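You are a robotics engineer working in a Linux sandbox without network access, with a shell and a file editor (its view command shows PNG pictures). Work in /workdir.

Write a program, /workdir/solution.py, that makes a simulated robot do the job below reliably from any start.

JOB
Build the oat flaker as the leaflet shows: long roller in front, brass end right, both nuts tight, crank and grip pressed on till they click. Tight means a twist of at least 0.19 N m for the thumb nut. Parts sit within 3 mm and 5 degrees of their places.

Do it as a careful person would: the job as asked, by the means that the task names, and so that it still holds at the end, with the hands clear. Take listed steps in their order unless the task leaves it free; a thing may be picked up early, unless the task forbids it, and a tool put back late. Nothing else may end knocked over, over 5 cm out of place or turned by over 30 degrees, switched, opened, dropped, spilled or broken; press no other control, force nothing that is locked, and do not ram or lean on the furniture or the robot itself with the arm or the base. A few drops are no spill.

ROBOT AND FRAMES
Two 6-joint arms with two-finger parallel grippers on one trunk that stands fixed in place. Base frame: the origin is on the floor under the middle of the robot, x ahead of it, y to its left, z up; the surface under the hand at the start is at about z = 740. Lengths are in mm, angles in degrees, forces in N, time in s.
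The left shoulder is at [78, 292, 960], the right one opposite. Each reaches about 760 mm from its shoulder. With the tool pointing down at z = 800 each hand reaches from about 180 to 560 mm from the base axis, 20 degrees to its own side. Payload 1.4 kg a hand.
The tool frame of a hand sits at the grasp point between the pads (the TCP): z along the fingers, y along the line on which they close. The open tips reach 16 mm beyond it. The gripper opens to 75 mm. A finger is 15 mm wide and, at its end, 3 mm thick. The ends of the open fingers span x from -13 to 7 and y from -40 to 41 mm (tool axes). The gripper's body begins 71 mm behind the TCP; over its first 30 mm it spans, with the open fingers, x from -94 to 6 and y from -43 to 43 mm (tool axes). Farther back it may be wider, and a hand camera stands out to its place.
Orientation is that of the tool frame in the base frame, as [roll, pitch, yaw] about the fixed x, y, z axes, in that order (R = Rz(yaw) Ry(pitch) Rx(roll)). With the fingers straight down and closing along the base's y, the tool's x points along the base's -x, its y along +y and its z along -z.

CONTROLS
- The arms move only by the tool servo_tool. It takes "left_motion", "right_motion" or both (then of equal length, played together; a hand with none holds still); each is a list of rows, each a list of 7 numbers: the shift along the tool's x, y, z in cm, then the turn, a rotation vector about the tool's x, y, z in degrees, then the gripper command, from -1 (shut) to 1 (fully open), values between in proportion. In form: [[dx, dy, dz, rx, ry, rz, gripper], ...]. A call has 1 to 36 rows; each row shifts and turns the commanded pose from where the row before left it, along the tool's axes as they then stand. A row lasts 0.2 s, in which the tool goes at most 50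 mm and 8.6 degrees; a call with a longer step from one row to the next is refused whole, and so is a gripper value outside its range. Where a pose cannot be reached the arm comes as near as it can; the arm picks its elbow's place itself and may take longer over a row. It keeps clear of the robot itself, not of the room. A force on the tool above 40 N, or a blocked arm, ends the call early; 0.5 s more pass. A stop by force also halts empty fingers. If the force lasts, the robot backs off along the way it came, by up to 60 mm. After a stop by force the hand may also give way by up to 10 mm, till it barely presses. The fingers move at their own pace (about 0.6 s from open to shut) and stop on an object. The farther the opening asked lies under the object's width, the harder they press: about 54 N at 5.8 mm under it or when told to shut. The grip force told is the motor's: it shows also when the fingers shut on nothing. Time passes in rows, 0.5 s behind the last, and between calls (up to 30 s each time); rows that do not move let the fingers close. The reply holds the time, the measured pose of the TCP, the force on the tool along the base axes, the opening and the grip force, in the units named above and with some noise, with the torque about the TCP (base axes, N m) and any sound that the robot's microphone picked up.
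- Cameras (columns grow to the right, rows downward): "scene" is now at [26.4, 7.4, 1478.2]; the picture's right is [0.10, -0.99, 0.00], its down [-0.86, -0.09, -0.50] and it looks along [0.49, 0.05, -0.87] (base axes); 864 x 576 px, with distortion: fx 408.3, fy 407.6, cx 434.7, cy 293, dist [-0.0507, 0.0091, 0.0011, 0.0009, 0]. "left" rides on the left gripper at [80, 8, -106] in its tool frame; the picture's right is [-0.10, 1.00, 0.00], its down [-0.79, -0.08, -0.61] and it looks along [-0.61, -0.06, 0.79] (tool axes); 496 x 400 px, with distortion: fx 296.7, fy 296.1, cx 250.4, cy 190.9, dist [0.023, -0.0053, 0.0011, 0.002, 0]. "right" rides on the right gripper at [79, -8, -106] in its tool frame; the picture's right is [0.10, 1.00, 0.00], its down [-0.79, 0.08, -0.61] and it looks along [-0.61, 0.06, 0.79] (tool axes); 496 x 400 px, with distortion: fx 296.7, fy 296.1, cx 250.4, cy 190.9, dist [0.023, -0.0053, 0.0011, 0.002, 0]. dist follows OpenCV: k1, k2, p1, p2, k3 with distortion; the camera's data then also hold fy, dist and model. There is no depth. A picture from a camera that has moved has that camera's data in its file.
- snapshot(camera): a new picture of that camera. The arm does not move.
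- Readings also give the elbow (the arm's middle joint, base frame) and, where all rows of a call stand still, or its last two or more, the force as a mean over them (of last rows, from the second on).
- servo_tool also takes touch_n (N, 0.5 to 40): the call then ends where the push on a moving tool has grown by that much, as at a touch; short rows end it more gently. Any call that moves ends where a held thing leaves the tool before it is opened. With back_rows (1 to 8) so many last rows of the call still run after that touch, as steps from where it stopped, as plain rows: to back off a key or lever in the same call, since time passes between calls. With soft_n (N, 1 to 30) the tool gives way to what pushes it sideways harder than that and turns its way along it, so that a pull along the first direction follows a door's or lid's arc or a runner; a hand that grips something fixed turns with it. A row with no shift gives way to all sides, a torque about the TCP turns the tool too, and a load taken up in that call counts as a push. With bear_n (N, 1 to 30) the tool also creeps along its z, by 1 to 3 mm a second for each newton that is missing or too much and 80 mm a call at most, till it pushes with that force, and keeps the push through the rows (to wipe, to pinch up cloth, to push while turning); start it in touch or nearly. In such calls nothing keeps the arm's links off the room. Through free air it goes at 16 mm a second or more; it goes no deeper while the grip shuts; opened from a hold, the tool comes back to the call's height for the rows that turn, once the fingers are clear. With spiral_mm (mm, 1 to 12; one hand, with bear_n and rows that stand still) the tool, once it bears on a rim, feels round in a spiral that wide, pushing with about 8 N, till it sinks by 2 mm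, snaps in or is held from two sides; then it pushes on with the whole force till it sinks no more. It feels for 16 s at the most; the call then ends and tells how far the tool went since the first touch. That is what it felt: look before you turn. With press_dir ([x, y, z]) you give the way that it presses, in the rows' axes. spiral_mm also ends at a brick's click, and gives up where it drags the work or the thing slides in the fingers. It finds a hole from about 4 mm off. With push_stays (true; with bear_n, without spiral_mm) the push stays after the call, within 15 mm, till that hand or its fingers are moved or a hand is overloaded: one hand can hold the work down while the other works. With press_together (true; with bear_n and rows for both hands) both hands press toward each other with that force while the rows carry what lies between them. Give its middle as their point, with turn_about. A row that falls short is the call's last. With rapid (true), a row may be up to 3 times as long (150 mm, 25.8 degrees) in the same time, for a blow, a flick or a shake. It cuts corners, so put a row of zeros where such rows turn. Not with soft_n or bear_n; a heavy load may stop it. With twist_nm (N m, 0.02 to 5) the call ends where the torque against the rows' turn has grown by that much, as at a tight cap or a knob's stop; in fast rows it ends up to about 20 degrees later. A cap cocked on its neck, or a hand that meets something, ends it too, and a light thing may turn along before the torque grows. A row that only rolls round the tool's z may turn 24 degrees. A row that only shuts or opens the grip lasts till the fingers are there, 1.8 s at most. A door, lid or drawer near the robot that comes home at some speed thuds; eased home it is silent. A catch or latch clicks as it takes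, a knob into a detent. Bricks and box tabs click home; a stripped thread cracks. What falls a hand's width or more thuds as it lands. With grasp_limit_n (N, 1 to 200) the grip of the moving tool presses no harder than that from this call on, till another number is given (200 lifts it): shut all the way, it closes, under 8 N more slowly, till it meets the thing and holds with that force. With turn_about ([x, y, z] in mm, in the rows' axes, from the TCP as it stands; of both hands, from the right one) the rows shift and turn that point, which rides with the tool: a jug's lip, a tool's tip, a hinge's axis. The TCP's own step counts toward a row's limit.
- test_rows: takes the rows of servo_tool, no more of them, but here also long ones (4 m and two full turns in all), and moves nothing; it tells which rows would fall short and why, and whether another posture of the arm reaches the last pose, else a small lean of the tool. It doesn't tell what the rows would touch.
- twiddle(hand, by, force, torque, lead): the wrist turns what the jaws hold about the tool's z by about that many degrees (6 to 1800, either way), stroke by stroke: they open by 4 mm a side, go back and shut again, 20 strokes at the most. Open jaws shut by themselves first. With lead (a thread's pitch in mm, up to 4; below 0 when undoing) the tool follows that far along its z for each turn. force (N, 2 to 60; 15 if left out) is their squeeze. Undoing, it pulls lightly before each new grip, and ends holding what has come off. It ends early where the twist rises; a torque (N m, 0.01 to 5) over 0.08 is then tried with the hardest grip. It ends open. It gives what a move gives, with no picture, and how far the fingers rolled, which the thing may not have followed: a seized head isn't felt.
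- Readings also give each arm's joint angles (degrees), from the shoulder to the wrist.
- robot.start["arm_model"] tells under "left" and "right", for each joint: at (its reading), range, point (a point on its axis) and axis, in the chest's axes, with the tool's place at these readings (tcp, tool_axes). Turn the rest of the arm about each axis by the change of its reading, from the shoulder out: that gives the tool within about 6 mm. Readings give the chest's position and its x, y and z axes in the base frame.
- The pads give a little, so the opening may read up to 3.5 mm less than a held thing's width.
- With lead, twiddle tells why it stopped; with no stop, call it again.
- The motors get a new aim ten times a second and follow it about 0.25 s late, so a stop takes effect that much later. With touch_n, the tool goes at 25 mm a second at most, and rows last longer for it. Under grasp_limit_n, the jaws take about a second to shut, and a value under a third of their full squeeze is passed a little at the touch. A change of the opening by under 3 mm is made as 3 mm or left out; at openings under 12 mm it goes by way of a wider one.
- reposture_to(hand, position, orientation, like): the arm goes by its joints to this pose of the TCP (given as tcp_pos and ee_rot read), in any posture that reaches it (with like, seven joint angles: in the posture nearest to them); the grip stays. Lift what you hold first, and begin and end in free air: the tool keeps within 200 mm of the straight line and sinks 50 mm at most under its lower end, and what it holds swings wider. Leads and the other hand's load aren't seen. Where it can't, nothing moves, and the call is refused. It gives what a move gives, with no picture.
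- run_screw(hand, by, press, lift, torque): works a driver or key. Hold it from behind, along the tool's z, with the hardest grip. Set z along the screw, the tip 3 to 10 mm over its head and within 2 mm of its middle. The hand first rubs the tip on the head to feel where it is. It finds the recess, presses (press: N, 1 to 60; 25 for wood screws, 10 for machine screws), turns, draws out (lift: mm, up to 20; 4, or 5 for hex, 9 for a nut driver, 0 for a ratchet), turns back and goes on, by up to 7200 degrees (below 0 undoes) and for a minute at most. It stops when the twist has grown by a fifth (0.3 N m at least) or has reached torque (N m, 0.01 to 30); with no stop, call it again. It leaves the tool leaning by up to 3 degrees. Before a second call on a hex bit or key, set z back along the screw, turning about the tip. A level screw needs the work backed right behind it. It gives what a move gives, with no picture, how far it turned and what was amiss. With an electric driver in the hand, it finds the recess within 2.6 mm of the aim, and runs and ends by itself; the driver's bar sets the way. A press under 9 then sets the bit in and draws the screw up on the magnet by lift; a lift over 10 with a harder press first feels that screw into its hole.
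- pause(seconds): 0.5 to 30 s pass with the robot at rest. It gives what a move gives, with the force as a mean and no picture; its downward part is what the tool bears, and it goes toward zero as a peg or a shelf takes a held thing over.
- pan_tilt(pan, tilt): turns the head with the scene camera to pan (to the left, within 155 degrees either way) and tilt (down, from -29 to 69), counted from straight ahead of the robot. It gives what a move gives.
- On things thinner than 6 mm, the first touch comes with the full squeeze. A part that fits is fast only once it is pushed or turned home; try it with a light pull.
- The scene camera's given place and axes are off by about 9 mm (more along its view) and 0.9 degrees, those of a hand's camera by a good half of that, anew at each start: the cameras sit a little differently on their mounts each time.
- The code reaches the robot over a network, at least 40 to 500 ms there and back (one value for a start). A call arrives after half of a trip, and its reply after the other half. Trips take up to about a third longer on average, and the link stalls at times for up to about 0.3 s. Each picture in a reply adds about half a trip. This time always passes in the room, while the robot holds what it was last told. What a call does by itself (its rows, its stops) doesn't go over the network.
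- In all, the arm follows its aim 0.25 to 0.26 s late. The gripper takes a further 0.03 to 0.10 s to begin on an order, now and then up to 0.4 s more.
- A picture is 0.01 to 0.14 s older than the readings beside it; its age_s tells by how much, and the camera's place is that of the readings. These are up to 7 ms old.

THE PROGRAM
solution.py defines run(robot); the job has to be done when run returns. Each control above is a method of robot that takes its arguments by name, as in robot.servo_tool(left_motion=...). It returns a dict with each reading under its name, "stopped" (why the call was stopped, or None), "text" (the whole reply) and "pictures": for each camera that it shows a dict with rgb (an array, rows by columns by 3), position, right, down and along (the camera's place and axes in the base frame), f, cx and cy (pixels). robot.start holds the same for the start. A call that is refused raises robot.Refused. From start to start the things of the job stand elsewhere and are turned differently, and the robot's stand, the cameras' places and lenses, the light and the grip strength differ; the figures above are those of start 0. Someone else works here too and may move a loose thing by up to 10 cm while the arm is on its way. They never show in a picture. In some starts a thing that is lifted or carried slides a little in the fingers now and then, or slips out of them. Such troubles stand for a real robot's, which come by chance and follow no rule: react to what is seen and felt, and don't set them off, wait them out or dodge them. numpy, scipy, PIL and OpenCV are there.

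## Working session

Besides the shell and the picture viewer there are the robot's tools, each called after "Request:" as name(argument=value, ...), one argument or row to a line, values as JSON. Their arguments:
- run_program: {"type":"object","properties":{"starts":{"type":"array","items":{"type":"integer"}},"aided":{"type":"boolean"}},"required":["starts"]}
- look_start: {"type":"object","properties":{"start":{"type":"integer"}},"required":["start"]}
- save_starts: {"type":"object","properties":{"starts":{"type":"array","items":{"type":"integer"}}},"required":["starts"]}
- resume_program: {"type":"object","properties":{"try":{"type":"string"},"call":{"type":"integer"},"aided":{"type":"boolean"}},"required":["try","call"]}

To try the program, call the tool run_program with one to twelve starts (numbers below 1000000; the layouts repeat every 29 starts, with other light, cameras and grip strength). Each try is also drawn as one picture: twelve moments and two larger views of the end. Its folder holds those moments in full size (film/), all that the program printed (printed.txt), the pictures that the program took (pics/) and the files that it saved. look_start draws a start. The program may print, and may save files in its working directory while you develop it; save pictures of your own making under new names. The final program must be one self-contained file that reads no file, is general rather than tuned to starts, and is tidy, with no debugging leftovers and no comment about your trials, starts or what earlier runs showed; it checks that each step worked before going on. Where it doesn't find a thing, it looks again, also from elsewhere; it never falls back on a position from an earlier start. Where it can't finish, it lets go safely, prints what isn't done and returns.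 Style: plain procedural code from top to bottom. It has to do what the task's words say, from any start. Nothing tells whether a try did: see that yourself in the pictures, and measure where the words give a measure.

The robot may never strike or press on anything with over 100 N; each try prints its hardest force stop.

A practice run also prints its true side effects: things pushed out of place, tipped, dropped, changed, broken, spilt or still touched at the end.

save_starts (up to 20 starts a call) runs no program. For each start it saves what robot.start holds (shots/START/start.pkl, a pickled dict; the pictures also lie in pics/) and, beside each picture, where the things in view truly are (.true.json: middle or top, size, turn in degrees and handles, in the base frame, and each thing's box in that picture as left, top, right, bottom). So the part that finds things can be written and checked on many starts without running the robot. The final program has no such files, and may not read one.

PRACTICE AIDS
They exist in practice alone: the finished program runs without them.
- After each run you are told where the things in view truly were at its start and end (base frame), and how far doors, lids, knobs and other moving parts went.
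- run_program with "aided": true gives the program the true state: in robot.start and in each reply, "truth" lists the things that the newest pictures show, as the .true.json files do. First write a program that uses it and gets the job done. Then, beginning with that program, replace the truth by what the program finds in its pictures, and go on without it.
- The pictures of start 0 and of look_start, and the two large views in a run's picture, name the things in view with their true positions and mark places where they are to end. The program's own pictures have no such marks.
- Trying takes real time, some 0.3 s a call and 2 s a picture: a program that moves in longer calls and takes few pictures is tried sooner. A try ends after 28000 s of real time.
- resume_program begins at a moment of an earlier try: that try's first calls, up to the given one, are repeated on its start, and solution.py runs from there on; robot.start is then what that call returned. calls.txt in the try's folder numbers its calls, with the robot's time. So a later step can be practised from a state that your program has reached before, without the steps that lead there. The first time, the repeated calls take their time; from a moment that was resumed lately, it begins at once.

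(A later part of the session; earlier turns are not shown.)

```bash
cd /workdir && cat src/k_base.py src/d_belief.py src/c_arm.py dev/wrap.py dev/build.py dev/lg.sh
```

```text
# ------------------------------------------------------------------ sliding the base to where both hands reach over it

ROD_OPENING = 24.0
WORK_ROOM = hull_of([box((-100, 110), (-130, 75), (0, 20))], 8.0)
CRANK_ROOM = hull_of([box((88, 290), (-70, 35), (0, 60))], 8.0)


def clear(robot, shape, T, but):
    """Moves all loose parts but one out of a room."""
    belief["reserved"].append((shape, T))
    for name in loose_things():
        if name not in ("base", but, *FIXTURES) and clearance(shape, T, PARTS[things[name]["kind"]], where(name), 1) < 1:
            move_aside(robot, name)


def base_path(site):
    """The poses that the base passes: a small turn is made on the way, a large one at the site."""
    start = where("base")
    yaw, swing = heading(start[:3, 0]), wrap(heading(site[:3, 0]) - heading(start[:3, 0]))
    early = swing if abs(swing) < 35 else 0
    steps = np.linspace(0, 1, 2 + int(max(gap(start, site)[0] / 25, abs(early) / 10)))
    path = [shift(*start[:2, 3] + share * (site - start)[:2, 3], TABLE) @ turn(2, yaw + share * early) for share in steps]
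    return path + [site @ turn(2, angle) for angle in np.linspace(early - swing, 0, 1 + int(abs(swing - early) / 12))[1:]]


def in_the_way(path):
    return [name for name in loose_things() if name not in ("base", "leaflet")
            and min(clearance(PARTS["base"], T, PARTS[things[name]["kind"]], where(name), 18) for T in path) < 18]


def choose_site():
    sites = [shift(405, y, TABLE) @ turn(2, -90) for y in range(-30, 101, 10)]
    return min(sites, key=lambda site: abs(site[1, 3] - 30) / 70 + sum(
        50 if name in FIXTURES else 1 + PARTS[things[name]["kind"]]["radius"] / 50 for name in in_the_way(base_path(site))))


def on_rod(grip, base):
    return shift(*apply(base, (45 * grip["side"], 0, grip["height"]))) @ grip["axes"]


def rod_grips(hand, path):
    """Ways for a hand to hold a rod, each with its shapes at the poses of the path that it can follow."""
    world, grips = surroundings(hand, ("base",), PARKED[OTHER[hand]]), []
    worlds = [bounded(world["items"] + [(PARTS["base"], T, 0.0)]) for T in path]
    for side, swing, (height, tilt) in itertools.product(BOTH, (10, 30, 50, 70), ((65, 48), (85, 38), (105, 25), (105, 50))):
        grip = dict(hand=hand, side=side, height=height, opening=ROD_OPENING, shapes=[],
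                    axes=turn(2, -swing * SIDE[hand]) @ turn(1, -tilt) @ DOWN @ shift(1.5, 0, -5))
        grip["way"] = -STANDOFF * grip["axes"][:3, 2]
        for T, there in zip(path, worlds):
            tool = on_rod(grip, T)
            shapes = robot_shapes(hand, tool, ROD_OPENING)
            if min(slack(hand, tool), slack(hand, shift(*grip["way"]) @ tool)) < 3 or room(shapes, there, 7) < 7:
                break
            grip["shapes"].append(shapes)
        grips.append(grip)
    return grips


def plan_slide(path):
    """A grip for each hand, and how many poses of the path they can take the base through."""
    pairs = [pair for pair in itertools.product(*[rod_grips(hand, path) for hand in HANDS]) if pair[0]["side"] != pair[1]["side"]]
    best, most = None, 1

    def merit(pair, count):
        return count - sum(grip["height"] for grip in pair) / 250

    for pair in sorted(pairs, key=lambda pair: -merit(pair, min(len(grip["shapes"]) for grip in pair))):
        steps = list(zip(pair[0]["shapes"], pair[1]["shapes"]))
        if best and merit(pair, len(steps)) <= merit(best, most):
            break
        count = next((k for k, (left, right) in enumerate(steps) if room(left, bounded(right), 20) < 20), len(steps))
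        if count > 1 and (not best or merit(pair, count) > merit(best, most)):
            best, most = pair, count
    if not best:
        raise Mishap("the rods of the base cannot be reached")
    return best, most


def slide_base(robot, grips, path):
    """Takes a rod in each hand and slides the base along the path; it is too heavy to lift."""
    for grip in grips:
        travel(robot, grip["hand"], outside(grip, on_rod(grip, where("base"))), ROD_OPENING)
        arms[grip["hand"]]["hold"] = grip
        check_place(robot, grip["hand"], "base")
        settle(robot, grip["hand"], shift(*grip["way"]) @ on_rod(grip, where("base")), tries=1)
        settle(robot, grip["hand"], on_rod(grip, where("base")), 3.0, 3.0)
        set_opening(robot, grip["hand"], 0)
        if not 3 < arms[grip["hand"]]["width"] < 8:
            raise Mishap("the fingers missed a rod")
    try:
        rows = {grip["hand"]: [joint_aim(grip["hand"], on_rod(grip, blend(A, B, share)))
                               for A, B in zip(path, path[1:]) for share in (0.25, 0.5, 0.75, 1)] for grip in grips}
        play_joints(robot, rows)
        behind = {hand: rows[hand][-1] - joint_aim(hand, where(hand)) for hand in HANDS}
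        play_joints(robot, {hand: [rows[hand][-1] + share * behind[hand] for share in np.linspace(0.15, 1, 7)] for hand in HANDS})
    finally:
        left, right = (apply(where(grip["hand"]), (-1.5, 0, 5)) for grip in sorted(grips, key=lambda grip: grip["side"]))
        lay("base", shift(*(left + right)[:2] / 2, TABLE) @ turn(2, heading(right - left)), 3.0, 3.0)
        for grip in grips:
            arms[grip["hand"]]["exit"] = outside(grip, where(grip["hand"]))
    relax(robot, *HANDS)
    for grip in grips[::-1]:
        set_opening(robot, grip["hand"], ROD_OPENING)
        glide(robot, grip["hand"], arms[grip["hand"]]["exit"], 10)
        track_loose(look(robot, grip["hand"]), "base")
        park(robot, grip["hand"])


def place_base(robot):
    """Clears a way and brings the base before the robot, front forward."""
    site = choose_site()
    for _ in range(16):
        path = base_path(site)
        belief["reserved"] = [(PARTS["base"], T) for T in path] + [(WORK_ROOM, site)]
        blockers = [name for name in in_the_way(path) if name not in FIXTURES]
        if gap(where("base"), site)[0] < 12 and gap(where("base"), site)[1] < 6:
            belief["reserved"] = [(WORK_ROOM, where("base"))]
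            things["base"]["placed"] = True
            return
        if blockers:
            move_aside(robot, blockers[0])
        else:
            refresh(robot)
            if not set(in_the_way(path)) - set(FIXTURES):
                grips, count = plan_slide(path)
                slide_base(robot, grips, path[:count])
    raise Mishap("the base did not get to its place")


# ------------------------------------------------------------------ what is known, and how well
# One Kalman filter holds the errors of both arms, the place of the scene camera and the pose of every thing.
# An arm's errors: six joint offsets, the sag of three joints, twists at the tool and at the foot, and a
# twist that changes as the arm moves.

WANDER = spread(0.6, 0.15)
ARM_SPREAD = np.concatenate([np.radians([0.4, 0.4, 0.3, 1.9, 1.3, 1.9]), np.radians([0.4, 0.3, 0.4]), spread(1.0, 0.25),
                             spread((7.5, 1.5, 1.2), (0.25, 0.4, 0.3)), WANDER])
ARM_USUAL = np.zeros(27)
ARM_USUAL[[1, 3, 17, 19]] = np.radians(0.9), np.radians(-0.5), 1.3, np.radians(-1.0)

arms = {}
things = {}
belief = dict(cov=np.zeros((0, 0)), white={}, phantoms=[])


def new_block(sd):
    n = len(belief["cov"])
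    belief["cov"] = np.pad(belief["cov"], (0, len(sd)))
    belief["cov"][n:, n:] = np.diag(sd ** 2)
    return slice(n, n + len(sd))


def add_thing(name, kind):
    things[name] = dict(kind=kind, parent=None, local=EYE, found=False, placed=False, fell=False, vouched=False,
                        block=new_block(spread(1, 1)))


def true_pose(hand, reading):
    """Where the tool really is for a reading, and how that depends on the arm's errors."""
    error = arms[hand]["error"]
    q = joints_for(hand, reading)
    frames = chain(hand, q)
    out = np.array([np.cos(np.radians(q[0])), np.sin(np.radians(q[0])), 0]) / 1000
    weight = apply(reading, (-35, 0, -110))
    load = np.array([(weight - frames[j][:3, 3]) @ out for j in (1, 2, 3)]) * (1.6, 1.6, 1.0)
    load[0] += (frames[2][:3, 3] - frames[1][:3, 3]) @ out
    bent = chain(hand, q + np.degrees(error[:6] + np.r_[0, error[6:9] * load, 0, 0]))
    foot = shoulder(hand)
    tool = bent[-1] @ inv(frames[-1]) @ reading @ twist(error[9:15] + error[21:])
    back = inv(tool)
    joints = np.array([adjoint(back @ F)[:, 3 + axis] for F, axis in zip(bent, JOINT_AXES)]).T
    slope = np.hstack([joints, joints[:, 1:4] * load, np.eye(6), adjoint(back @ foot), np.eye(6)])
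    return foot @ twist(error[15:21]) @ inv(foot) @ tool, slope


def reading_for(hand, goal):
    reading = goal
    for _ in range(4):
        reading = reading @ inv(true_pose(hand, reading)[0]) @ goal
    return reading


def estimate(name):
    """The pose of a thing or a hand, and how it depends on all that is estimated."""
    slope = np.zeros((6, len(belief["cov"])))
    if name is None:
        return EYE, slope
    if name in HANDS:
        T, slope[:, arms[name]["block"]] = true_pose(name, arms[name]["reading"])
        return T, slope
    thing = things[name]
    T, slope = estimate(thing["parent"])
    slope = adjoint(inv(thing["local"])) @ slope
    slope[:, thing["block"]] += np.eye(6)
    return T @ thing["local"], slope


def where(name):
    if name is None:
        return EYE
    if name in HANDS:
        return arms[name]["tool"]
    return where(things[name]["parent"]) @ things[name]["local"]


def relative(name, to):
    """The pose of one thing in another's frame, and its slope."""
    (A, slope_a), (B, slope_b) = estimate(to), estimate(name)
    T = inv(A) @ B
    return T, slope_b - adjoint(inv(T)) @ slope_a


def loosen(name, sd, axes=EYE):
    """Adds doubt to a thing's pose; `axes` is the frame of `sd` within the thing."""
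    block = things[name]["block"]
    belief["cov"][block, block] += adjoint(axes) @ np.diag(sd ** 2) @ adjoint(axes).T


def put(name, parent, local, sd, axes=EYE):
    """Forgets where a thing was and sets it anew."""
    thing = things[name]
    thing.update(parent=parent, local=local)
    belief["cov"][thing["block"], :] = belief["cov"][:, thing["block"]] = 0
    loosen(name, sd, axes)


def upright(T, point):
    """The frame at a point within T that has the room's axes."""
    return inv(T) @ shift(*apply(T, point))


def attach(name, parent):
    """Lets a thing ride on another parent from now on."""
    local, slope = relative(name, parent)
    change = np.eye(len(belief["cov"]))
    change[things[name]["block"]] = slope
    belief["cov"] = change @ belief["cov"] @ change.T
    things[name].update(parent=parent, local=local)


def regauge(name, T):
    """Takes T, in which a thing looks the same, for its pose."""
    thing, cov = things[name], belief["cov"]
    change = inv(where(name)) @ T
    cov[thing["block"], :] = adjoint(inv(change)) @ cov[thing["block"], :]
    cov[:, thing["block"]] = cov[:, thing["block"]] @ adjoint(inv(change)).T
    thing["local"] = thing["local"] @ change


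def root_of(name):
    parent = things[name]["parent"]
    return root_of(parent) if parent in things else name


def learn(slope, miss, noise):
    """The filter's update for a measurement that misses what was expected by `miss`."""
    cov = belief["cov"]
    gain = np.linalg.solve(slope @ cov @ slope.T + noise, slope @ cov).T
    step = gain @ miss
    cov = cov - gain @ slope @ cov
    belief["cov"] = (cov + cov.T) / 2
    for hand, arm in arms.items():
        arm["error"] = arm["error"] + step[arm["block"]]
        arm["tool"] = true_pose(hand, arm["reading"])[0]
    for thing in things.values():
        thing["local"] = thing["local"] @ twist(step[thing["block"]])


def expect(name, local, sd, axes=EYE):
    """Learns that a thing has about this pose on its parent; `axes` is the frame of `sd` within the thing."""
    T, slope = relative(name, things[name]["parent"])
    back = adjoint(inv(axes))
    learn(back @ slope, back @ untwist(inv(T) @ local), np.diag(sd ** 2))


def note_reading(hand, reading):
    arm = arms[hand]
    kept = np.exp(-np.abs(joints_for(hand, reading) - joints_for(hand, arm["reading"])).max() / 40)
    wander = slice(arm["block"].stop - 6, arm["block"].stop)
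    arm["error"][-6:] *= kept
    belief["cov"][wander, :] *= kept
    belief["cov"][:, wander] *= kept
    belief["cov"][wander, wander] += (1 - kept ** 2) * np.diag(WANDER ** 2)
    arm["reading"] = reading
    arm["tool"] = true_pose(hand, reading)[0]


# ------------------------------------------------------------------ the arms

DOWN = turn(1, 180)
UPPER_ARM, FOREARM, WRIST = 264.0, 252.2, 74.0
TOOL = shift(44.0, 0, 166.3)
JOINT_AXES = (2, 1, 1, 1, 0, 2)
LINKS = (None, shift(20), shift(z=UPPER_ARM), shift(z=FOREARM), shift(z=WRIST), EYE)
JOINT_LOW = np.array([-125, -70, 16, -69, -83, -113.0])
JOINT_HIGH = np.array([125, 113, 150, 97, 83, 113.0])
STIFFNESS = np.radians([80, 80, 80, 10, 10, 10]) * 1000
FRICTION = np.array([0.25, 0.45, -0.45, 0.3, 0.25, 0.2])
MOUNT = {"right": np.array([[0.0976, -0.7872, -0.6089, 79.5], [0.9952, 0.0772, 0.0597, -7.8],
                            [0.0, -0.6118, 0.791, -105.8], [0, 0, 0, 1]])}
MOUNT["left"] = np.diag([1, -1, 1, 1.0]) @ MOUNT["right"] @ np.diag([-1, 1, 1, 1.0])


def shoulder(hand):
    return shift(60, 300 * SIDE[hand], 960)


def chain(hand, q):
    """The frames of the six joints and of the tool."""
    frames, T = [], shoulder(hand)
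    for link, axis, angle in zip(LINKS, JOINT_AXES, q):
        T = (T if link is None else T @ link) @ turn(axis, angle)
        frames.append(T)
    return frames + [T @ TOOL]


def joints_for(hand, T):
    """Joint angles, elbow up, that bring the tool to T or stretch the arm toward it. T may be an array of poses."""
    x, y, z = (T[..., k, 3] - T[..., k, :3] @ TOOL[:3, 3] - shoulder(hand)[k, 3] for k in range(3))
    yaw = np.arctan2(y, x)
    c, s = np.cos(yaw), np.sin(yaw)
    across = [c * T[..., 1, k] - s * T[..., 0, k] for k in range(3)]
    pitch = np.arctan2(c * T[..., 0, 2] + s * T[..., 1, 2], T[..., 2, 2])
    out, up = np.hypot(x, y) - 20 - WRIST * np.sin(pitch), z - WRIST * np.cos(pitch)
    elbow = np.arccos(np.clip((out ** 2 + up ** 2 - UPPER_ARM ** 2 - FOREARM ** 2) / (2 * UPPER_ARM * FOREARM), -1, 1))
    lift = np.arctan2(out, up) - np.arctan2(FOREARM * np.sin(elbow), UPPER_ARM + FOREARM * np.cos(elbow))
    swing, roll = -np.arcsin(np.clip(across[2], -1, 1)), np.arctan2(across[0], across[1])
    return wrap(np.degrees(np.stack([yaw, lift, elbow, pitch - lift - elbow, swing, roll], -1)))


FINGER_SECTIONS = ((16.0, -5.0, 6.3, 3.0), (0.0, -18.5, 7.2, 5.0), (-13.0, -30.0, 7.8, 7.0),
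                   (-42.0, -62.0, 8.5, 19.0), (-56.0, -94.0, 9.0, 25.0), (-70.0, -94.0, 9.0, 26.0))


def finger_shape(side):
    cuts = [[(x, side * y, z) for x in (back, front) for y in (0, thick)] for z, back, front, thick in FINGER_SECTIONS]
    return hull_of([solid(a + b) for a, b in zip(cuts, cuts[1:])], 3.0)


FINGERS = {side: finger_shape(side) for side in (1, -1)}
PALM = hull_of([box((-95, 9), 46, (-101, -68)), rod(2, (-44, 0), 32, (-200, -101), n=12)], 6.0)
LENS = hull_of([box(17, 17, (-30, 4))], 6.0)
STALK = hull_of([solid([(x + a, y, z + b) for x, z in ((-15, -150), (85, -120)) for a, b in ((0, 0), (3, 12), (1, -6))
                        for y in (-14, 14)])], 6.0)
WRIST_MOTOR = hull_of([rod(0, (0, 0), 34, (-36, 98), n=12)], 8.0)
WRIST_LINK = hull_of([box((-38, 70), 40, (-36, 45))], 8.0)
FOREARM_LINK = hull_of([box((-45, 35), 32, (0, FOREARM))], 12.0)
UPPER_LINK = hull_of([box(45, 45, (-40, UPPER_ARM + 40))], 30.0)


def finger_shapes(T, width):
    return [(FINGERS[side], T @ shift(y=side * width / 2), 0.0) for side in FINGERS]


def robot_shapes(hand, T, width):
    """The solid parts of a hand and its arm, each with its pose and the berth it is given."""
    frames = chain(hand, joints_for(hand, T))
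    return finger_shapes(T, width) + [
        (PALM, T, 4.0), (LENS, T @ MOUNT[hand], 5.0), (STALK, T, 5.0), (WRIST_LINK, frames[3] @ turn(2, 180), 10.0),
        (WRIST_MOTOR, frames[3] @ shift(z=WRIST) @ turn(2, 180), 10.0), (FOREARM_LINK, frames[2], 10.0)]


# ================= dev wrapper (not part of the final program)
import pickle, time, traceback, base64, zlib, os
np.set_printoptions(precision=1, suppress=True, linewidth=250)
DEV = dict(depth=0, calls=0, view=None, t=0.0, f=None, truth=None)
def log(*a):
    if DEV["f"] is None: DEV["f"] = open("log.txt", "w")
    print("%4d %5.0f %s%s" % (DEV["calls"], DEV["t"], " " * DEV["depth"], " ".join(map(str, a))), file=DEV["f"], flush=True)
def tw(T):
    d = untwist(T); return np.r_[d[:3], np.degrees(d[3:])]
def flush_view():
    v = DEV["view"]
    if v is None: return
    DEV["view"] = None
    try:
        back = inv(camera_of(v))
        rec = dict(call=v["call"], snap=DEV["snaps"], rides=v["rides"], mount=v["mount"], cam=camera_of(v), truth=v["truth"], lens={k: v[k] for k in ("f", "fy", "cx", "cy", "dist")},
                   things={n: (t["kind"], back @ where(n), t["parent"]) for n, t in things.items() if t["found"]},
                   width={h: arms[h]["width"] for h in HANDS}, tool={h: where(h) for h in HANDS}, reading={h: arms[h]["reading"] for h in HANDS})
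        with open("looks.pkl", "ab") as f: pickle.dump(rec, f)
    except Exception: traceback.print_exc()
class Spy:
    def __init__(s, r): s.r = r; s.start = r.start; s.Refused = r.Refused
    def __getattr__(s, k):
        f = getattr(s.r, k)
        def g(**kw):
            flush_view()
            out = f(**kw); DEV["calls"] += 1; DEV["snaps"] = DEV.get("snaps", 0) + (k == "snapshot"); DEV["t"] = out.get("time_s", DEV["t"]); DEV["truth"] = out.get("truth")
            if k not in ("snapshot", "servo_tool") or out.get("stopped") or "out of reach" in out["text"] or any(w in out["text"] for w in ("click", "thud", "crack", "sound")):
                log("CALL", k, {a: b for a, b in kw.items() if "motion" not in a}, "|", " ".join(l for l in out["text"].split("\n") if not l.startswith(("left_", "right_", "chest", "head", "time_s")))[:700])
            if k != "snapshot":
                with open("calls.pkl", "ab") as f2: pickle.dump((DEV["calls"], k, kw, {a: b for a, b in out.items() if a not in ("pictures", "truth")}, {h: arms[h]["aim"] for h in arms}), f2)
            return out
        return g
def short(a):
    if isinstance(a, Spy): return ""
    if isinstance(a, dict) and "rgb" in a: return ""
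    if isinstance(a, dict) and "side" in a: return "[%s side%d h%d]" % (a["hand"], a["side"], a["height"])
    if isinstance(a, dict) and "opening" in a: return "[%s g%d open%.0f cost%.1f way%s]" % (a["hand"], a["g"], a["opening"], a["cost"], np.round(a["way"]))
    if isinstance(a, dict) and "host" in a: return "<%s>" % a["name"]
    if isinstance(a, dict) and "merit" in a: return "q%.2f c%.2f m%.2f" % (a["quality"], a.get("colour", 0), a["merit"])
    if isinstance(a, dict): return str({k: round(float(v), 2) for k, v in a.items()}) if all(np.isscalar(v) and not isinstance(v, str) for v in a.values()) else "{..}"
    if isinstance(a, np.ndarray) and a.ndim == 1 and a.size > 3: return "%.0f..%.0f" % (a[0], a[-1])
    if isinstance(a, list) and len(a) > 6 and np.isscalar(a[0]): return "%.0f*%d" % (a[0], len(a))
    if isinstance(a, np.ndarray): return str(np.round(a[:3, 3])) if a.shape == (4, 4) else str(np.round(a)) if a.size < 4 else ""
    if isinstance(a, (list, tuple, set)): return "(" + ",".join(short(x) for x in list(a)[:4]) + ")"
    return "%.1f" % a if isinstance(a, float) else str(a)
def fit_state(fit):
    T = inv(where(fit["host"]) @ fit["local"]) @ where(fit["name"]); R = fit["local"][:3, :3]; d = tw(T); a = arms[fit["hand"]]
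    return "off %s rot %s F %s" % (R @ d[:3], R @ d[3:], np.round(a["force"]))
def trace(name, enter=True):
    f = globals().get(name)
    if f is None: return
    def g(*a, **kw):
        t0 = time.process_time(); args = " ".join(filter(None, map(short, a)))
        if enter: log(name, args); DEV["depth"] += 1
        try: out = f(*a, **kw)
        finally: DEV["depth"] -= enter
        dt = time.process_time() - t0
        fit = [x for x in a if isinstance(x, dict) and "host" in x and things[x["name"]]["parent"] in HANDS]
        if not enter or out is not None or fit: log(name, args if not enter else "", "->", short(out) if out is not None else "", fit_state(fit[0]) if fit else "", "(%.0fs)" % dt if dt > 2 else "")
        return out
    globals()[name] = g
for _n in "survey refresh hunt take set_down move_aside fetch insert pass_gate slide_to let_go check_seated check_place wiggle".split() + EXTRA_TRACE: trace(_n)
for _n in "search travel push inspect common_grasp stopover set_opening".split() + EXTRA_LEAF: trace(_n, False)
_look, _track, _confirm = look, track, confirm
def look(robot, camera):
    v = _look(robot, camera); v["call"] = DEV["calls"]; v["truth"] = DEV["truth"]; DEV["view"] = v; return v
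def track(view, name, mover, *a, **kw):
    b = inv(camera_of(view)) @ where(name); out = _track(view, name, mover, *a, **kw)
    log("track", name, out, " ".join(DEV.get("j", [])[-2:]), "moved", tw(inv(b) @ inv(camera_of(view)) @ where(name))); return out
_judged = judged
def judged(*a, **kw):
    f = _judged(*a, **kw); DEV["j"] = DEV.get("j", [])[-1:] + ["m%.2f/q%.2f/L%d/s%.0f" % (f["merit"], f["quality"], f["length"], f.get("strain", 0))]; return f
def confirm(view, names, *a, **kw):
    out = _confirm(view, names, *a, **kw)
    if out: log("confirm", " ".join("%s:%.2f" % (n.replace(" ", ""), m) for n, m in out.items()))
    return out
def save_state(tag):
    pickle.dump(dict(arms=arms, things=things, belief=belief, calls=DEV["calls"]), open("state_%s.pkl" % tag, "wb"))
def load_state(robot):
    s = pickle.loads(zlib.decompress(base64.b85decode(STATE)))
    arms.update(s["arms"]); things.update(s["things"]); belief.update(s["belief"]); DEV["calls"] = s["calls"]; belief.setdefault("clicks", 0)
    for a in arms.values(): a.setdefault("exit", None); a.setdefault("trail", np.zeros(6))
    for t in things.values(): t.setdefault("vouched", False)
_run, _begin, _survey = run, begin, survey
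def _marked(k, step):
    def g(robot, *a):
        if not FIRST <= k <= LAST: return
        log("==== STEP", k, STEPS[k][0]); t0 = time.time()
        try: step(robot, *a)
        except Mishap as e:
            log("MISHAP", e); DEV["mis", k] = DEV.get(("mis", k), 0) + 1
            if DEV["mis", k] > int(MOST):
                if k < 9: raise RuntimeError("too many mishaps: %s" % e)
                log("==== SKIPPED", k); print("skipped", k); return
            raise
        log("==== DONE", k, "%.0fs" % (time.time() - t0)); save_state("%02d" % (k + 1)); DEV["done"] = k
    return g
def run(robot):
    global begin, survey, STEPS
    robot = Spy(robot); t0 = time.time()
    if STATE: begin, survey = load_state, lambda robot: None
    else:
        def survey(robot): _survey(robot); save_state("00")
    ALL = [(s[0], _marked(k, s[1]), *s[2:]) for k, s in enumerate(STEPS)]
    names = STEPS
    class Part(list):
        def __iter__(s): return iter(ALL[FIRST:LAST + 1])
    STEPS = Part(names)
    try: (AFTER or _run)(robot)
    except Exception:
        log(traceback.format_exc()); print(traceback.format_exc()[-500:])
    flush_view(); save_state("end")
    print("last step done", DEV.get("done"), "calls", DEV["calls"], "real %.0f cpu %.0f sim %.0f" % (time.time() - t0, time.process_time(), DEV["t"]))
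# build.py final | build.py dev [last] | build.py resume RUN FIRST [last] ; env AFTER=file defines AFTER(robot)
import sys,glob,os,pickle,zlib,base64
code=''.join(open(f).read() for f in sorted(glob.glob('/workdir/src/[a-y]_*.py')))
if sys.argv[1]!='final':
    state,first,last=None,0,99
    if sys.argv[1]=='resume':
        tag=sys.argv[3]; raw=open('/workdir/runs/%s/state_%s.pkl'%(sys.argv[2],tag if not tag.isdigit() else '%02d'%int(tag)),'rb').read(); state=base64.b85encode(zlib.compress(raw)); first=int(tag) if tag.isdigit() else 0
        print('resume at call',pickle.loads(raw)['calls']); last=int(sys.argv[4]) if len(sys.argv)>4 else 99
    elif len(sys.argv)>2: last=int(sys.argv[2])
    code+=('\nSTATE=%r\nFIRST,LAST=%d,%d\nAFTER=None\nMOST='+os.environ.get('MOST','6')+'\nEXTRA_TRACE=%r\nEXTRA_LEAF=%r\n')%(state,first,last,open('/workdir/dev/trace.txt').readline().split(),open('/workdir/dev/trace.txt').readlines()[1].split())+open('/workdir/dev/wrap.py').read()
    if os.environ.get('AFTER'): code+=open(os.environ['AFTER']).read()
compile(code,'solution.py','exec'); open('/workdir/solution.py','w').write(code)
# lg.sh RUN FROM TO [extra filter] : compact log between calls
awk -v a=$2 -v b=$3 '$1+0>=a && $1+0<=b' /workdir/runs/$1/log.txt | grep -v "confirm\|common_grasp\|stopover\|track .*True\|check_place\|hunt\|refresh\|recover\|set_opening\|travel\|enter  ->\|slide_home\|insert\|fetch\|let_go\|check_seated\|  enter <${4:+\\|$4}" | sed 's/<[a-z]* *[0-9]*>//; s/  */ /g; s/\[ /[/g; s/ -> / /' | cut -c1-${W:-150}
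```

```bash
cd /workdir && cat src/f_find.py | sed -n 1,260p
```

```text
# ------------------------------------------------------------------ finding things

def colour_table():
    """How well each quantised colour suits each material."""
    grid = np.stack(np.meshgrid(*[np.arange(64)] * 3, indexing="ij"), -1).reshape(-1, 3) * TONE_STEP + TONE_LOW
    grid, table = (grid * (1, 1, 0.25)).astype(np.float32), []
    for tolerance, *line in PALETTE.values():
        line, away = np.array(line, np.float32) * (1, 1, 0.25), np.inf
        for a, b in zip(line, line[1:]):
            share = np.clip((grid - a) @ (b - a) / ((b - a) @ (b - a)), 0, 1)
            away = np.minimum(away, np.linalg.norm(grid - a - share[:, None] * (b - a), axis=1))
        table.append(1 / (1 + (away / tolerance / 1.3) ** 6))
    return np.array(table, np.float32).reshape(-1, 64, 64, 64)


TONE_LOW, TONE_STEP = np.array([-0.6, -1.3, -3.0]), np.array([0.028, 0.027, 0.056])
SUITS = colour_table()
TABLE_CELLS = np.array([(x, y, TABLE) for x in range(270, 680, 12) for y in range(-480, 600, 12)], float)


def camera_of(view):
    return where(view["rides"]) @ view["mount"]


def known_shapes(skip):
    return [(PARTS[thing["kind"]], where(name)) for name, thing in things.items() if name != skip and thing["found"]]


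def covers_for(view, skip=None):
    """All that may hide a thing in a picture, in the camera's frame."""
    back = inv(camera_of(view))
    known = [(shape, back @ T) for shape, T in known_shapes(skip)]
    return [(shape, T) for shape, T in view["shades"] + known if apply(T, shape["mid"])[2] > -shape["radius"]]


def covered(view, skip=None):
    """The mask of the pixels that show something known, with the picture's border."""
    mask = np.ones(view["rgb"].shape[:2], np.uint8)
    mask[1:-1, 1:-1] = 0
    for shape, T in covers_for(view, skip):
        for s in shape["solids"]:
            Q = apply(T, s["points"])
            if Q[:, 2].min() > 5:
                cv2.fillConvexPoly(mask, cv2.convexHull(np.round(pixels(view, Q)).astype(np.int32)), 1)
    return mask[None] > 0


def colour_maps(view):
    """How well each pixel suits each material, judged against the bare table."""
    if "colours" not in view:
        tone = np.log(cv2.GaussianBlur(view["rgb"].astype(np.float32), (0, 0), 0.6) + 10)
        Q = apply(inv(camera_of(view)), TABLE_CELLS)
        uv = in_sight(view, Q, True, [])[1]
        uv = np.round(uv[~look_up(covered(view), 0, uv)]).astype(int)
        if len(uv) > 25 or view["rides"] not in belief["white"]:
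            bare = tone[uv[:, 1], uv[:, 0]] if len(uv) else tone.reshape(-1, 3)
            belief["white"][view["rides"]] = np.median(bare[bare[:, 2] >= np.percentile(bare[:, 2], 30)], axis=0)
        tone -= belief["white"][view["rides"]]
        tone = np.stack([tone[..., 0] - tone[..., 1], tone[..., 2] - tone[..., 1], tone[..., 1]], -1)
        a, b, c = np.moveaxis(np.clip((tone - TONE_LOW) / TONE_STEP + 0.5, 0, 63).astype(int), -1, 0)
        view["colours"] = SUITS[:, a, b, c]
    return view["colours"]


def sight(shape, eye):
    """A few edge and face points of a shape that show from about this place."""
    eye = eye - shape["mid"]
    far = np.linalg.norm(eye)
    key = (*np.round(eye / far * 5), np.round(np.log2(far)))
    if key not in shape["sights"]:
        T, edge = shift(*-eye - shape["mid"]), shape["edge"]
        Q = apply(T, edge[:, :3])
        shows = ((edge[:, 6:9] * Q).sum(1) * (edge[:, 9:12] * Q).sum(1) < 0) | (edge[:, 12] == 0)
        shows[shows] = ~hidden(shape, T, Q[shows])
        edges = thinned(shows * edge[:, 13] * np.linalg.norm(np.cross(edge[:, 3:6], Q), axis=1), 60)
        Q = apply(T, shape["skin"][::3])
        faces = 3 * thinned(np.maximum(-(shape["normals"][::3] * Q).sum(1), 0) * ~hidden(shape, T, Q), 24)
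        shape["sights"][key] = edge[edges, :3], edge[edges, 3:6], shape["skin"][faces], shape["paint"][faces]
    return shape["sights"][key]


def sweep(view, shape, rest, middle, reach, mask):
    """Scores a shape lying in this way all over a part of the table. Returns the best poses with their scores."""
    back, eye = inv(camera_of(view)), camera_of(view)[:3, 3]
    far = max(np.linalg.norm(eye - middle), 150)
    pitch = max(min(shape["radius"] / 14, 9.0), 1.5 * far / view["f"])
    edges, colours = edge_map(view, int(np.clip(round(pitch * view["f"] / far / 2.2), 1, 5))), colour_maps(view)
    steps = np.arange(-reach, reach, pitch)
    cells = np.stack(np.meshgrid(steps + middle[0], steps + middle[1], [middle[2]]), -1).reshape(-1, 3)
    cells = cells[(cells[:, 0] > 200) & (cells[:, 0] < 860) & (np.linalg.norm(cells - middle, axis=1) < reach)]
    Q = apply(back, cells + apply(rest, shape["centre"]))
    index, uv = in_sight(view, Q, True, [])
    size = int(0.7 * shape["radius"] * view["f"] / far) + 1
    paints, counts = np.unique(shape["paint"], return_counts=True)
    likely = cv2.blur(np.tensordot(counts / counts.sum(), colours[paints], 1) * ~mask[0], (size, size))
    busy = cv2.blur((edge_map(view, 1).max(0) > 0.4) * ~mask[0] * 1.0, (2 * size, 2 * size))
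    cells = cells[index[(look_up(likely[None], 0, uv) > 0.12) & (look_up(busy[None], 0, uv) > min(0.12, 2.0 / size))]]
    upright_axis = [k for k in range(3) if abs(rest[2, k]) > 0.99]
    full = 1 if shape["spin"] in upright_axis else 180 if len(shape["twins"]) > 1 and 2 in upright_axis else 360
    yaws = np.arange(*shape.get("yaws", (0, full)), np.clip(np.degrees(1.3 * pitch / shape["radius"]), 3, 15))
    tiles, member = np.unique(np.round(cells / (far / 4)), axis=0, return_inverse=True)
    rows = []
    for tile in range(len(tiles)):
        spots = cells[member.ravel() == tile]
        centre, Q = spots.mean(0), apply(back, spots).astype(np.float32)[:, None]
        for yaw in yaws:
            T = turn(2, yaw) @ rest
            P, along, skin, paint = sight(shape, apply(inv(T), eye - centre))
            uv = pixels(view, Q + (apply(T, skin) @ back[:3, :3].T).astype(np.float32))
            blind = look_up(mask, 0, uv)
            colour = np.where(blind, 0.4, look_up(colours, paint, uv)).mean(1)
            good = np.flatnonzero((colour > 0.45) & (blind.mean(1) < 0.75))
            if len(good):
                ends = pixels(view, apply(back @ shift(*centre) @ T, np.stack([P, P + along])))
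                uv = pixels(view, Q[good] + (apply(T, P) @ back[:3, :3].T).astype(np.float32))
                edge = look_up(edges, direction((ends[1] - ends[0])[:, ::-1] * (-1, 1)), uv)
                score = np.where(look_up(mask, 0, uv), 0.15, edge).mean(1) * colour[good]
                rows += [(score[k], *spots[good[k]], yaw) for k in np.argsort(-score)[:6]]
    rows, best = np.array(rows).reshape(-1, 5), []
    while len(rows) and len(best) < 6:
        top = rows[rows[:, 0].argmax()]
        best.append((top[0], shift(*top[1:4]) @ turn(2, top[4]) @ rest))
        rows = rows[(np.linalg.norm(rows[:, 1:4] - top[1:4], axis=1) > 2.5 * pitch) | (np.abs(wrap(rows[:, 4] - top[4])) > 25)]
    return best


def judged(view, name, covers, start=None):
    """Fits a thing near where it is believed to be, and rates the fit by edges and colours."""
    shape = PARTS[things[name]["kind"]]
    T, slope = relative(name, view["rides"])
    T, doubt = inv(view["mount"]) @ T, slope @ belief["cov"] @ slope.T
    if start is None:
        fit = match_shape(view, shape, T, doubt, covers)
    else:
        fit = fit_edges(view, shape, inv(camera_of(view)) @ start, T, doubt, covers, (4, 2.5, 1.5, 1))
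    fit.update(slope=slope, merit=0.0, trust=0.0)
    if fit["quality"] > 0:
        index, uv, area = seen_skin(view, shape, fit["pose"], covers)
        suits = look_up(colour_maps(view), shape["paint"][index], uv)
        fit["colour"] = (suits @ area + 8) / (area.sum() + 10)
        fit["merit"] = fit["quality"] * min(1.0, 0.15 + fit["colour"] / 0.8) - 0.003 * fit["strain"]
        fit["trust"] = fit["quality"] * min(1.0, 0.6 + 0.6 * fit["colour"]) - 0.003 * fit["strain"]
    return fit


def nearest_alike(shape, T, to):
    """Of the poses in which a shape looks as at T, the nearest to another."""
    poses = T @ shape["alike"]
    T = poses[np.einsum("nij,ij->n", poses[:, :3, :3], to[:3, :3]).argmax()]
    if shape["spin"] is None:
        return T
    return T @ turn(shape["spin"], np.degrees(untwist(inv(T) @ to)[3 + shape["spin"]]))


def lay(name, T, mm=4.0, degrees=6.0):
    """Believes a thing to lie on the table at about this pose."""
    put(name, None, T, spread((mm, mm, 0.3), (0.4, 0.4, degrees)), upright(T, PARTS[things[name]["kind"]]["centre"]))


def whole_length(view, shape, T):
    """How many pixels of edge a shape would show in a picture without bounds or covers."""
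    boundless = dict(view, rgb=np.empty((3000, 3000, 0)), cx=1500, cy=1500)
    return seen_edges(boundless, shape, T, [])[3].sum() + 1e-9


def search(view, name, middle=(450, 50), reach=620, least=0.47):
    """Looks for a thing on the table round a place. Where it is not seen, the belief stays as it was."""
    thing, shape = things[name], PARTS[things[name]["kind"]]
    before, cov = dict(thing), belief["cov"].copy()
    mask, covers = covered(view, name), covers_for(view, name)
    rests = shape["rests"][:None if thing["fell"] else shape["usual"]]
    poses = [found for rest in rests for found in sweep(view, shape, rest, np.array([*middle[:2], TABLE]), reach, mask)]
    fits = []
    for _, T in sorted(poses, key=lambda found: -found[0])[:10]:
        lay(name, T)
        fit = judged(view, name, covers, T)
        if fit["merit"] > 0:
            pose = camera_of(view) @ fit["pose"]
            clash = (any(clearance(shape, pose, other, U, 0) < -5 for other, U in known_shapes(name))
                     or any(gap(pose, U)[0] < 12 for kind, U in belief["phantoms"] if kind == thing["kind"]))
            fit["rank"] = -1 if clash else fit["merit"] - 0.25 * max(0.9 - fit["length"] / whole_length(view, shape, fit["pose"]), 0)
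            fits.append((fit, T))
    fit, T = max(fits, key=lambda pair: pair[0]["rank"], default=(dict(rank=-1), None))
    thing.update(before)
    belief["cov"] = cov
    if fit["rank"] < least:
        return None
    if thing["found"] and thing["parent"] is None:
        same = judged(view, name, covers, nearest_alike(shape, camera_of(view) @ fit["pose"], where(name)))
        if same["quality"] > fit["quality"] - 0.04 and same["strain"] < 22:
            take_fit(same, same["slope"])
            return fit
    lay(name, T)
    take_fit(fit, fit["slope"])
    thing["found"] = True
    return fit


def shown(view, name):
    """How many pixels of a thing's edges ought to show in a picture."""
    return seen_edges(view, PARTS[things[name]["kind"]], inv(camera_of(view)) @ where(name), covers_for(view, name))[3].sum()


def track(view, name, mover, sd, axes, least=0.42):
    """Fits a thing after `mover`, which it is or rides on, may have shifted by about `sd` or, rarely, much more."""
    cov, covers, fits = belief["cov"], covers_for(view, name), []
    for scale in (1, 6):
        belief["cov"] = cov.copy()
        loosen(mover, sd * scale, axes)
        fits.append((judged(view, name, covers), belief["cov"]))
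    near, far = fits[0][0], fits[1][0]
    fit, belief["cov"] = fits[int(far["trust"] > max(near["trust"] + 0.04 + 20 / (far["length"] + 1), least + 0.05))]
    if fit["trust"] > least:
        take_fit(fit, fit["slope"])
    return fit["trust"] > least


def confirm(view, names, least=0.45):
    """Fits the named things that show well enough, the plainest first. Returns the merit of each."""
    sizes = {name: shown(view, name) for name in names if things[name]["found"]}
    merits = {}
    for name in sorted(sizes, key=sizes.get, reverse=True):
        if sizes[name] > 70:
            fit = judged(view, name, covers_for(view, name))
            merits[name] = fit["merit"]
            if fit["merit"] > least:
                take_fit(fit, fit["slope"])
    return merits


def tie_in(view):
    """Finds a camera's pose from all things in its picture at once, while that pose is still in much doubt."""
    back = inv(camera_of(view))
    sizes = {name: shown(view, name) for name, thing in things.items() if thing["found"] and name != "leaflet"}
    plainest = max(sizes, key=sizes.get)
    shape, rows = PARTS[things[plainest]["kind"]], []
    for name in sizes:
        own, T = PARTS[things[name]["kind"]], inv(where(plainest)) @ where(name)
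        edge = own["edge"][seen_edges(view, own, back @ where(name), covers_for(view, name))[0]]
        rows.append(np.c_[apply(T, edge[:, :3]), edge[:, 3:6] @ T[:3, :3].T, np.zeros((len(edge), 7)), edge[:, 13]])
    whole, T = dict(edge=np.vstack(rows), mid=np.zeros(3), radius=0), back @ where(plainest)
    slope = relative(plainest, view["rides"])[1]
    doubt = slope @ belief["cov"] @ slope.T
    starts = [T] + guesses(view, whole, T, doubt, view["shades"], 8) + guesses(view, shape, T, doubt, view["shades"], 8)
    fits = [fit_edges(view, whole, start, T, doubt, view["shades"], (8, 5, 3, 2)) for start in starts]
    best = max(fits, key=lambda fit: fit["quality"] - 0.002 * fit.get("strain", 0))
    if best["quality"] > 0.6:
        learn(slope, untwist(inv(T) @ best["pose"]), np.diag(spread(1.5, 0.5) ** 2))
        confirm(view, sizes, 0.52)
    return best["quality"] > 0.6
```

```bash
cd /workdir && for s in 0 20; do echo "#### $s"; awk '/==== STEP 12/{f=1} /==== STEP 14/{f=0} f' runs/020_start$s/log.txt | grep -v "confirm\|common_grasp\|stopover\|check_place\|hunt\|refresh\|recover\|travel\|track .*True" | sed 's/  */ /g; s/\[ /[/g' | cut -c1-330 | head -60; done
```

```text
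#### 0
 497 1139 ==== STEP 12 nut
 497 1139 fetch (nut 1,nut 2) [409. 149. 879.] [0. 0. 35.]
 497 1139 take nut 2 [left g122 open40 cost0.3 way[-0. 0. 45.]] [0. 0. 25.]
 497 1139 reach_for nut 2 [left g122 open40 cost0.3 way[-0. 0. 45.]]
 504 1158 set_opening left 0 -> 
 506 1159 fetch -> (nut 2,[left g122 open40 cost0.8 way[-0. -0. 45.]]) 
 508 1165 inspect <nut 2> -> True off [-1.5 -2.8 35.6] rot [0.1 -0.9 -0.4] F [-2. 0. -1.] 
 511 1171 inspect <nut 2> -> True off [-1.3 -0. 13.1] rot [-0.3 0.1 -0.2] F [-2. 2. -0.] 
 513 1174 inspect <nut 2> -> True off [-1.8 0.2 12.8] rot [-0.2 0.2 0.1] F [1. -0. -1.] 
 515 1178 inspect <nut 2> -> True off [-1.2 -0.2 14. ] rot [-0.2 0.1 0. ] F [1. -0. 0.] 
 517 1181 inspect <nut 2> -> True off [-1.4 -0.6 13. ] rot [-0.2 0.1 0.2] F [-1. 0. -1.] 
 518 1183 lead <nut 2> 13..7 0 0 -> {..} off [0.4 1. 9.7] rot [0.4 -0.1 -0.3] F [-1. -0. -1.] 
 519 1187 lead <nut 2> 7*16 3 0.4 -> {..} off [-0.5 1. 4.2] rot [0.1 0.1 -0.1] F [2. -1. 1.] 
 520 1188 lead <nut 2> (4.2,4.2,4.2,4.2) 2 0 -> {..} off [-0.3 1. 4. ] rot [0.3 0. -0.1] F [-1. 1. 1.] 
 521 1224 CALL twiddle {'hand': 'left', 'by': 360, 'force': 15, 'torque': 0.3, 'lead': 1.5} | fingers rolled: 203.0 strokes: 5 stopped: the arm has no room for the strokes
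 522 1224 NUT [-0.3 0. 5.9 -0.1 -1.4 165. ] tool [6.4 4.2 5. -0.5 -4. -136.9] 24.0
 523 1225 CALL servo_tool {} | left hand out of reach, approached as far as the arm can: row 1 (row 1: joint 6 at its end (1 is at the shoulder); short by 6.0 mm and 1.0 degrees) left joints allow a turn about the tool's z of: [0.0, -240.0]
 523 1225 MISHAP a pose was out of reach
 524 1226 CALL servo_tool {} | left hand out of reach, approached as far as the arm can: row 1 (row 1: joint 6 at its end (1 is at the shoulder); short by 2.0 mm and 7.0 degrees) left joints allow a turn about the tool's z of: [0.0, -240.0]
 526 1234 ==== STEP 12 nut
 526 1234 fetch (nut 1,nut 2) [409. 148. 879.] [0. 0. 35.]
 526 1234 take nut 2 [left g2 open40 cost0.7 way[-1. 0. 45.]] [0. 0. 25.]
 526 1234 reach_for nut 2 [left g2 open40 cost0.7 way[-1. 0. 45.]]
 532 1246 set_opening left 0 -> 
 535 1249 fetch -> (nut 2,[left g2 open40 cost0.8 way[0. -0. 45.]]) 
 536 1251 CALL servo_tool {} | left joints allow a turn about the tool's z of: [220.0, -20.0] stopped in row 3 (left hand): the held thing left the tool; the commanded pose is now the measured one
 536 1251 MISHAP stopped in row 3 (left hand): the held thing left the tool; the commanded pose is now the measured one
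 537 1252 set_opening left 40.5 -> 
 539 1256 search nut 2 [415. 145. 971.] 135 -> 
 539 1256 search nut 2 -> 
 539 1256 look_at left [415. 145. 740.] 300 0
 541 1259 look_at -> 
 541 1259 search nut 2 [415. 145. 740.] 200 0.5 -> 
 542 1262 look_at right [330. -380. 740.] 300 0
 544 1265 look_at -> 
 544 1265 search nut 2 [330. -380. 740.] 200 0.5 -> 
 544 1265 look_at right [330. -130. 740.] 300 0
 546 1268 look_at -> 
 546 1268 search nut 2 [330. -130. 740.] 200 0.5 -> 
 547 1271 look_at left [330. 120. 740.] 300 0
 549 1275 look_at -> 
 549 1275 search nut 2 [330. 120. 740.] 200 0.5 -> 
 549 1275 look_at left [330. 340. 740.] 300 0
 551 1278 look_at -> 
 551 1278 search nut 2 [330. 340. 740.] 200 0.5 -> 
 551 1278 look_at left [330. 540. 740.] 300 0
 553 1280 look_at -> 
 553 1280 search nut 2 [330. 540. 740.] 200 0.5 -> 
 554 1282 look_at right [560. -380. 740.] 300 0
 556 1285 look_at -> 
 556 1285 search nut 2 [560. -380. 740.] 200 0.5 -> 
 556 1285 look_at right [560. -130. 740.] 300 0
 558 1288 look_at -> 
 558 1288 search nut 2 [560. -130. 740.] 200 0.5 -> 
 559 1292 look_at left [560. 120. 740.] 300 0
 561 1296 look_at -> 
 561 1296 search nut 2 [560. 120. 740.] 200 0.5 -> 
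 561 1296 look_at left [560. 340. 740.] 300 0
 563 1299 look_at -> 
 563 1299 search nut 2 [560. 340. 740.] 200 0.5 -> 
#### 20
 498 1181 ==== STEP 12 nut
 498 1181 fetch (nut 1,nut 2) [411. 86. 879.] [0. 0. 35.]
 498 1181 take nut 1 [left g122 open40 cost0.2 way[0. 0. 45.]] [0. 0. 25.]
 498 1181 reach_for nut 1 [left g122 open40 cost0.2 way[0. 0. 45.]]
 506 1200 set_opening left 0 -> 
 508 1202 fetch -> (nut 1,[left g122 open40 cost0.9 way[-0. -0. 45.]]) 
 509 1204 CALL servo_tool {} | left joints allow a turn about the tool's z of: [140.0, -100.0] stopped in row 5 (left hand): the held thing left the tool; the commanded pose is now the measured one
 509 1204 MISHAP stopped in row 5 (left hand): the held thing left the tool; the commanded pose is now the measured one
 510 1206 set_opening left 40.5 -> 
 512 1209 search nut 1 [325. 215. 827.] 135 -> q0.80 c0.76 m0.80 
 512 1209 ==== STEP 12 nut
 512 1209 fetch (nut 1,nut 2) [411. 86. 879.] [0. 0. 35.]
 512 1209 take nut 1 [left g122 open40 cost0.2 way[-0. 0. 45.]] [0. 0. 25.]
 512 1209 reach_for nut 1 [left g122 open40 cost0.2 way[-0. 0. 45.]]
 518 1223 set_opening left 0 -> 
 520 1225 fetch -> (nut 1,[left g122 open40 cost0.9 way[-0. -0. 45.]]) 
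 522 1230 inspect <nut 1> -> True off [-0.2 -1.5 32.8] rot [-0.2 -0.4 0.1] F [-2. 1. -2.] 
 525 1237 inspect <nut 1> -> True off [1.3 0.4 11.8] rot [-0.4 0. -0.3] F [5. -3. -0.] 
 527 1241 inspect <nut 1> -> True off [-1.2 0.6 13.4] rot [-0.1 -0. 0. ] F [0. -0. 0.] 
 529 1244 inspect <nut 1> -> True off [-1.2 -0.1 13.1] rot [-0.3 0.2 0. ] F [-2. 1. -1.] 
 531 1248 inspect <nut 1> -> True off [0.2 1.5 14.9] rot [-0. -0.3 -0.1] F [3. -1. 1.] 
 532 1251 lead <nut 1> 13..7 0 0 -> {..} off [0.2 -0.8 8.7] rot [-0.2 -0. 0. ] F [-8. 4. -2.] 
 533 1254 lead <nut 1> 7*16 3 0.4 -> {..} off [-1. -0.7 3.8] rot [-0.3 0.5 0.1] F [2. -0. 1.] 
 534 1256 lead <nut 1> (3.8,3.8,3.8,3.8) 2 0 -> {..} off [-1.1 -0.7 3.6] rot [0.1 0.4 0.2] F [-1. 1. 1.] 
 535 1285 CALL twiddle {'hand': 'left', 'by': 360, 'force': 15, 'torque': 0.3, 'lead': 1.5} | fingers rolled: 203.0 strokes: 5 stopped: the arm has no room for the strokes
 536 1285 NUT [-0.2 -1.2 4.2 0.4 -0.5 165.2] tool [1.7 1.3 3.7 -0.6 -2.9 -130. ] 24.1
 537 1287 CALL servo_tool {} | left hand out of reach, approached as far as the arm can: row 1 (row 1: joint 6 at its end (1 is at the shoulder); short by 6.0 mm and 1.0 degrees) left joints allow a turn about the tool's z of: [0.0, -240.0]
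 537 1287 MISHAP a pose was out of reach
 538 1288 CALL servo_tool {} | left hand out of reach, approached as far as the arm can: row 1 (row 1: joint 6 at its end (1 is at the shoulder); short by 5.0 mm and 6.0 degrees) left joints allow a turn about the tool's z of: [0.0, -240.0]
 539 1290 CALL servo_tool {} | left joints allow a turn about the tool's z of: [0.0, -240.0] stopped in row 5 (left hand): the held thing left the tool; the commanded pose is now the measured one
 541 1296 ==== STEP 12 nut
 541 1296 fetch (nut 1,nut 2) [411. 86. 879.] [0. 0. 35.]
 541 1296 take nut 1 [left g122 open40 cost0.8 way[-0. -0. 45.]] [0. 0. 25.]
 541 1296 reach_for nut 1 [left g122 open40 cost0.8 way[-0. -0. 45.]]
 547 1310 set_opening left 0 -> 
 550 1314 fetch -> (nut 1,[left g122 open40 cost0.9 way[-0. -0. 45.]]) 
 552 1315 inspect <nut 1> -> True off [2.1 -2. 8.8] rot [-2.2 0.7 0.3] F [-5. -0. -28.] 
 555 1322 track deck False m0.41/q0.43/L1085/s7 m0.47/q0.50/L1079/s9 moved [-0. -0. 0. -0. -0. -0.]
 555 1322 inspect <nut 1> -> False off [-2.8 -4.1 10.5] rot [-1.4 0.4 -0.1] F [3. -4. -28.] 
 557 1325 track deck False m0.40/q0.41/L1075/s5 m0.44/q0.48/L1077/s14 moved [-0. 0. 0. 0. 0. -0.]
 557 1325 inspect <nut 1> -> False off [-1.3 -5.8 11.8] rot [-1.2 0.6 -0.4] F [-0. -4. -30.] 
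 559 1329 track deck False m0.38/q0.41/L1071/s10 m0.44/q0.45/L1066/s5 moved [-0. 0. 0. 0. -0. 0.]
 559 1329 inspect <nut 1> -> False off [-2.7 -4.7 13.6] rot [-0.9 0.8 -0.1] F [2. -4. -29.] 
 561 1332 track deck False m0.32/q0.33/L1062/s5 m0.41/q0.44/L1064/s8 moved [-0. 0. 0. -0. -0. -0.]
 561 1332 inspect <nut 1> -> False off [-3.3 -2.2 14.2] rot [-1. 1.1 -0. ] F [-2. -2. -30.] 
 562 1335 lead <nut 1> 13..7 0 0 -> {..} off [-3.6 -1.3 13.5] rot [0.2 0.5 0.5] F [3. -4. -26.] 
 563 1339 lead <nut 1> 7*16 3 0.4 -> {..} off [-8.4 -1.6 9.9] rot [0.1 1.3 0.6] F [1. -2. -25.] 
 564 1341 lead <nut 1> (9.9,9.9,9.9,9.9) 2 0 -> {..} off [-8.3 -2.1 10.6] rot [0.1 1.3 0.6] F [2. -2. -26.] 
 565 1342 CALL twiddle {'hand': 'left', 'by': 360, 'force': 15, 'torque': 0.3, 'lead': 1.5} | fingers rolled: 0.0 strokes: 0 stopped: the grip shut on nothing
 566 1342 NUT [-11.7 -0.5 6. -2.9 1.2 166.2] tool [11.5 -9.8 -68.3 9.5 0.7 -0. ] 12.7
 569 1353 CALL twiddle {'hand': 'left', 'by': 360, 'force': 15, 'torque': 0.3, 'lead': 1.5} | fingers rolled: 0.0 strokes: 0 stopped: the jaws are shut, and hold nothing
 570 1353 NUT [-12. -0.2 3.9 -1.4 1.6 166.2] tool [-1.2 5.4 -10.6 9.8 1.9 -0.2] 0.0
 573 1362 CALL twiddle {'hand': 'left', 'by': 360, 'force': 15, 'torque': 0.3, 'lead': 1.5} | fingers rolled: 0.0 strokes: 0 stopped: the jaws are shut, and hold nothing
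 574 1362 NUT [-11.9 -0.1 3.5 -1.4 1.7 166.3] tool [-1.4 5.4 -10.8 9.9 2.5 0.1] 0.0
 577 1371 CALL twiddle {'hand': 'left', 'by': 360, 'force': 15, 'torque': 0.3, 'lead': 1.5} | fingers rolled: 0.0 strokes: 0 stopped: the jaws are shut, and hold nothing
 578 1371 NUT [-12. -0.2 3.9 -1.7 1.8 166.3] tool [-1.7 5.2 -10.6 9.7 2.5 0.3] 0.0
 581 1380 CALL twiddle {'hand': 'left', 'by': 360, 'force': 15, 'torque': 0.3, 'lead': 1.5} | fingers rolled: 0.0 strokes: 0 stopped: the jaws are shut, and hold nothing
 582 1380 NUT [-12.1 -0.2 3.9 -1.8 1.7 166.3] tool [-1.9 4.9 -10.6 9.4 3. 0.5] 0.0
 585 1389 CALL twiddle {'hand': 'left', 'by': 360, 'force': 15, 'torque': 0.3, 'lead': 1.5} | fingers rolled: 0.0 strokes: 0 stopped: the jaws are shut, and hold nothing
 586 1389 NUT [-12.2 -0.1 3.7 -1.8 1.4 166.3] tool [-1.9 4.8 -10.8 9. 3.2 0.4] 0.0
```

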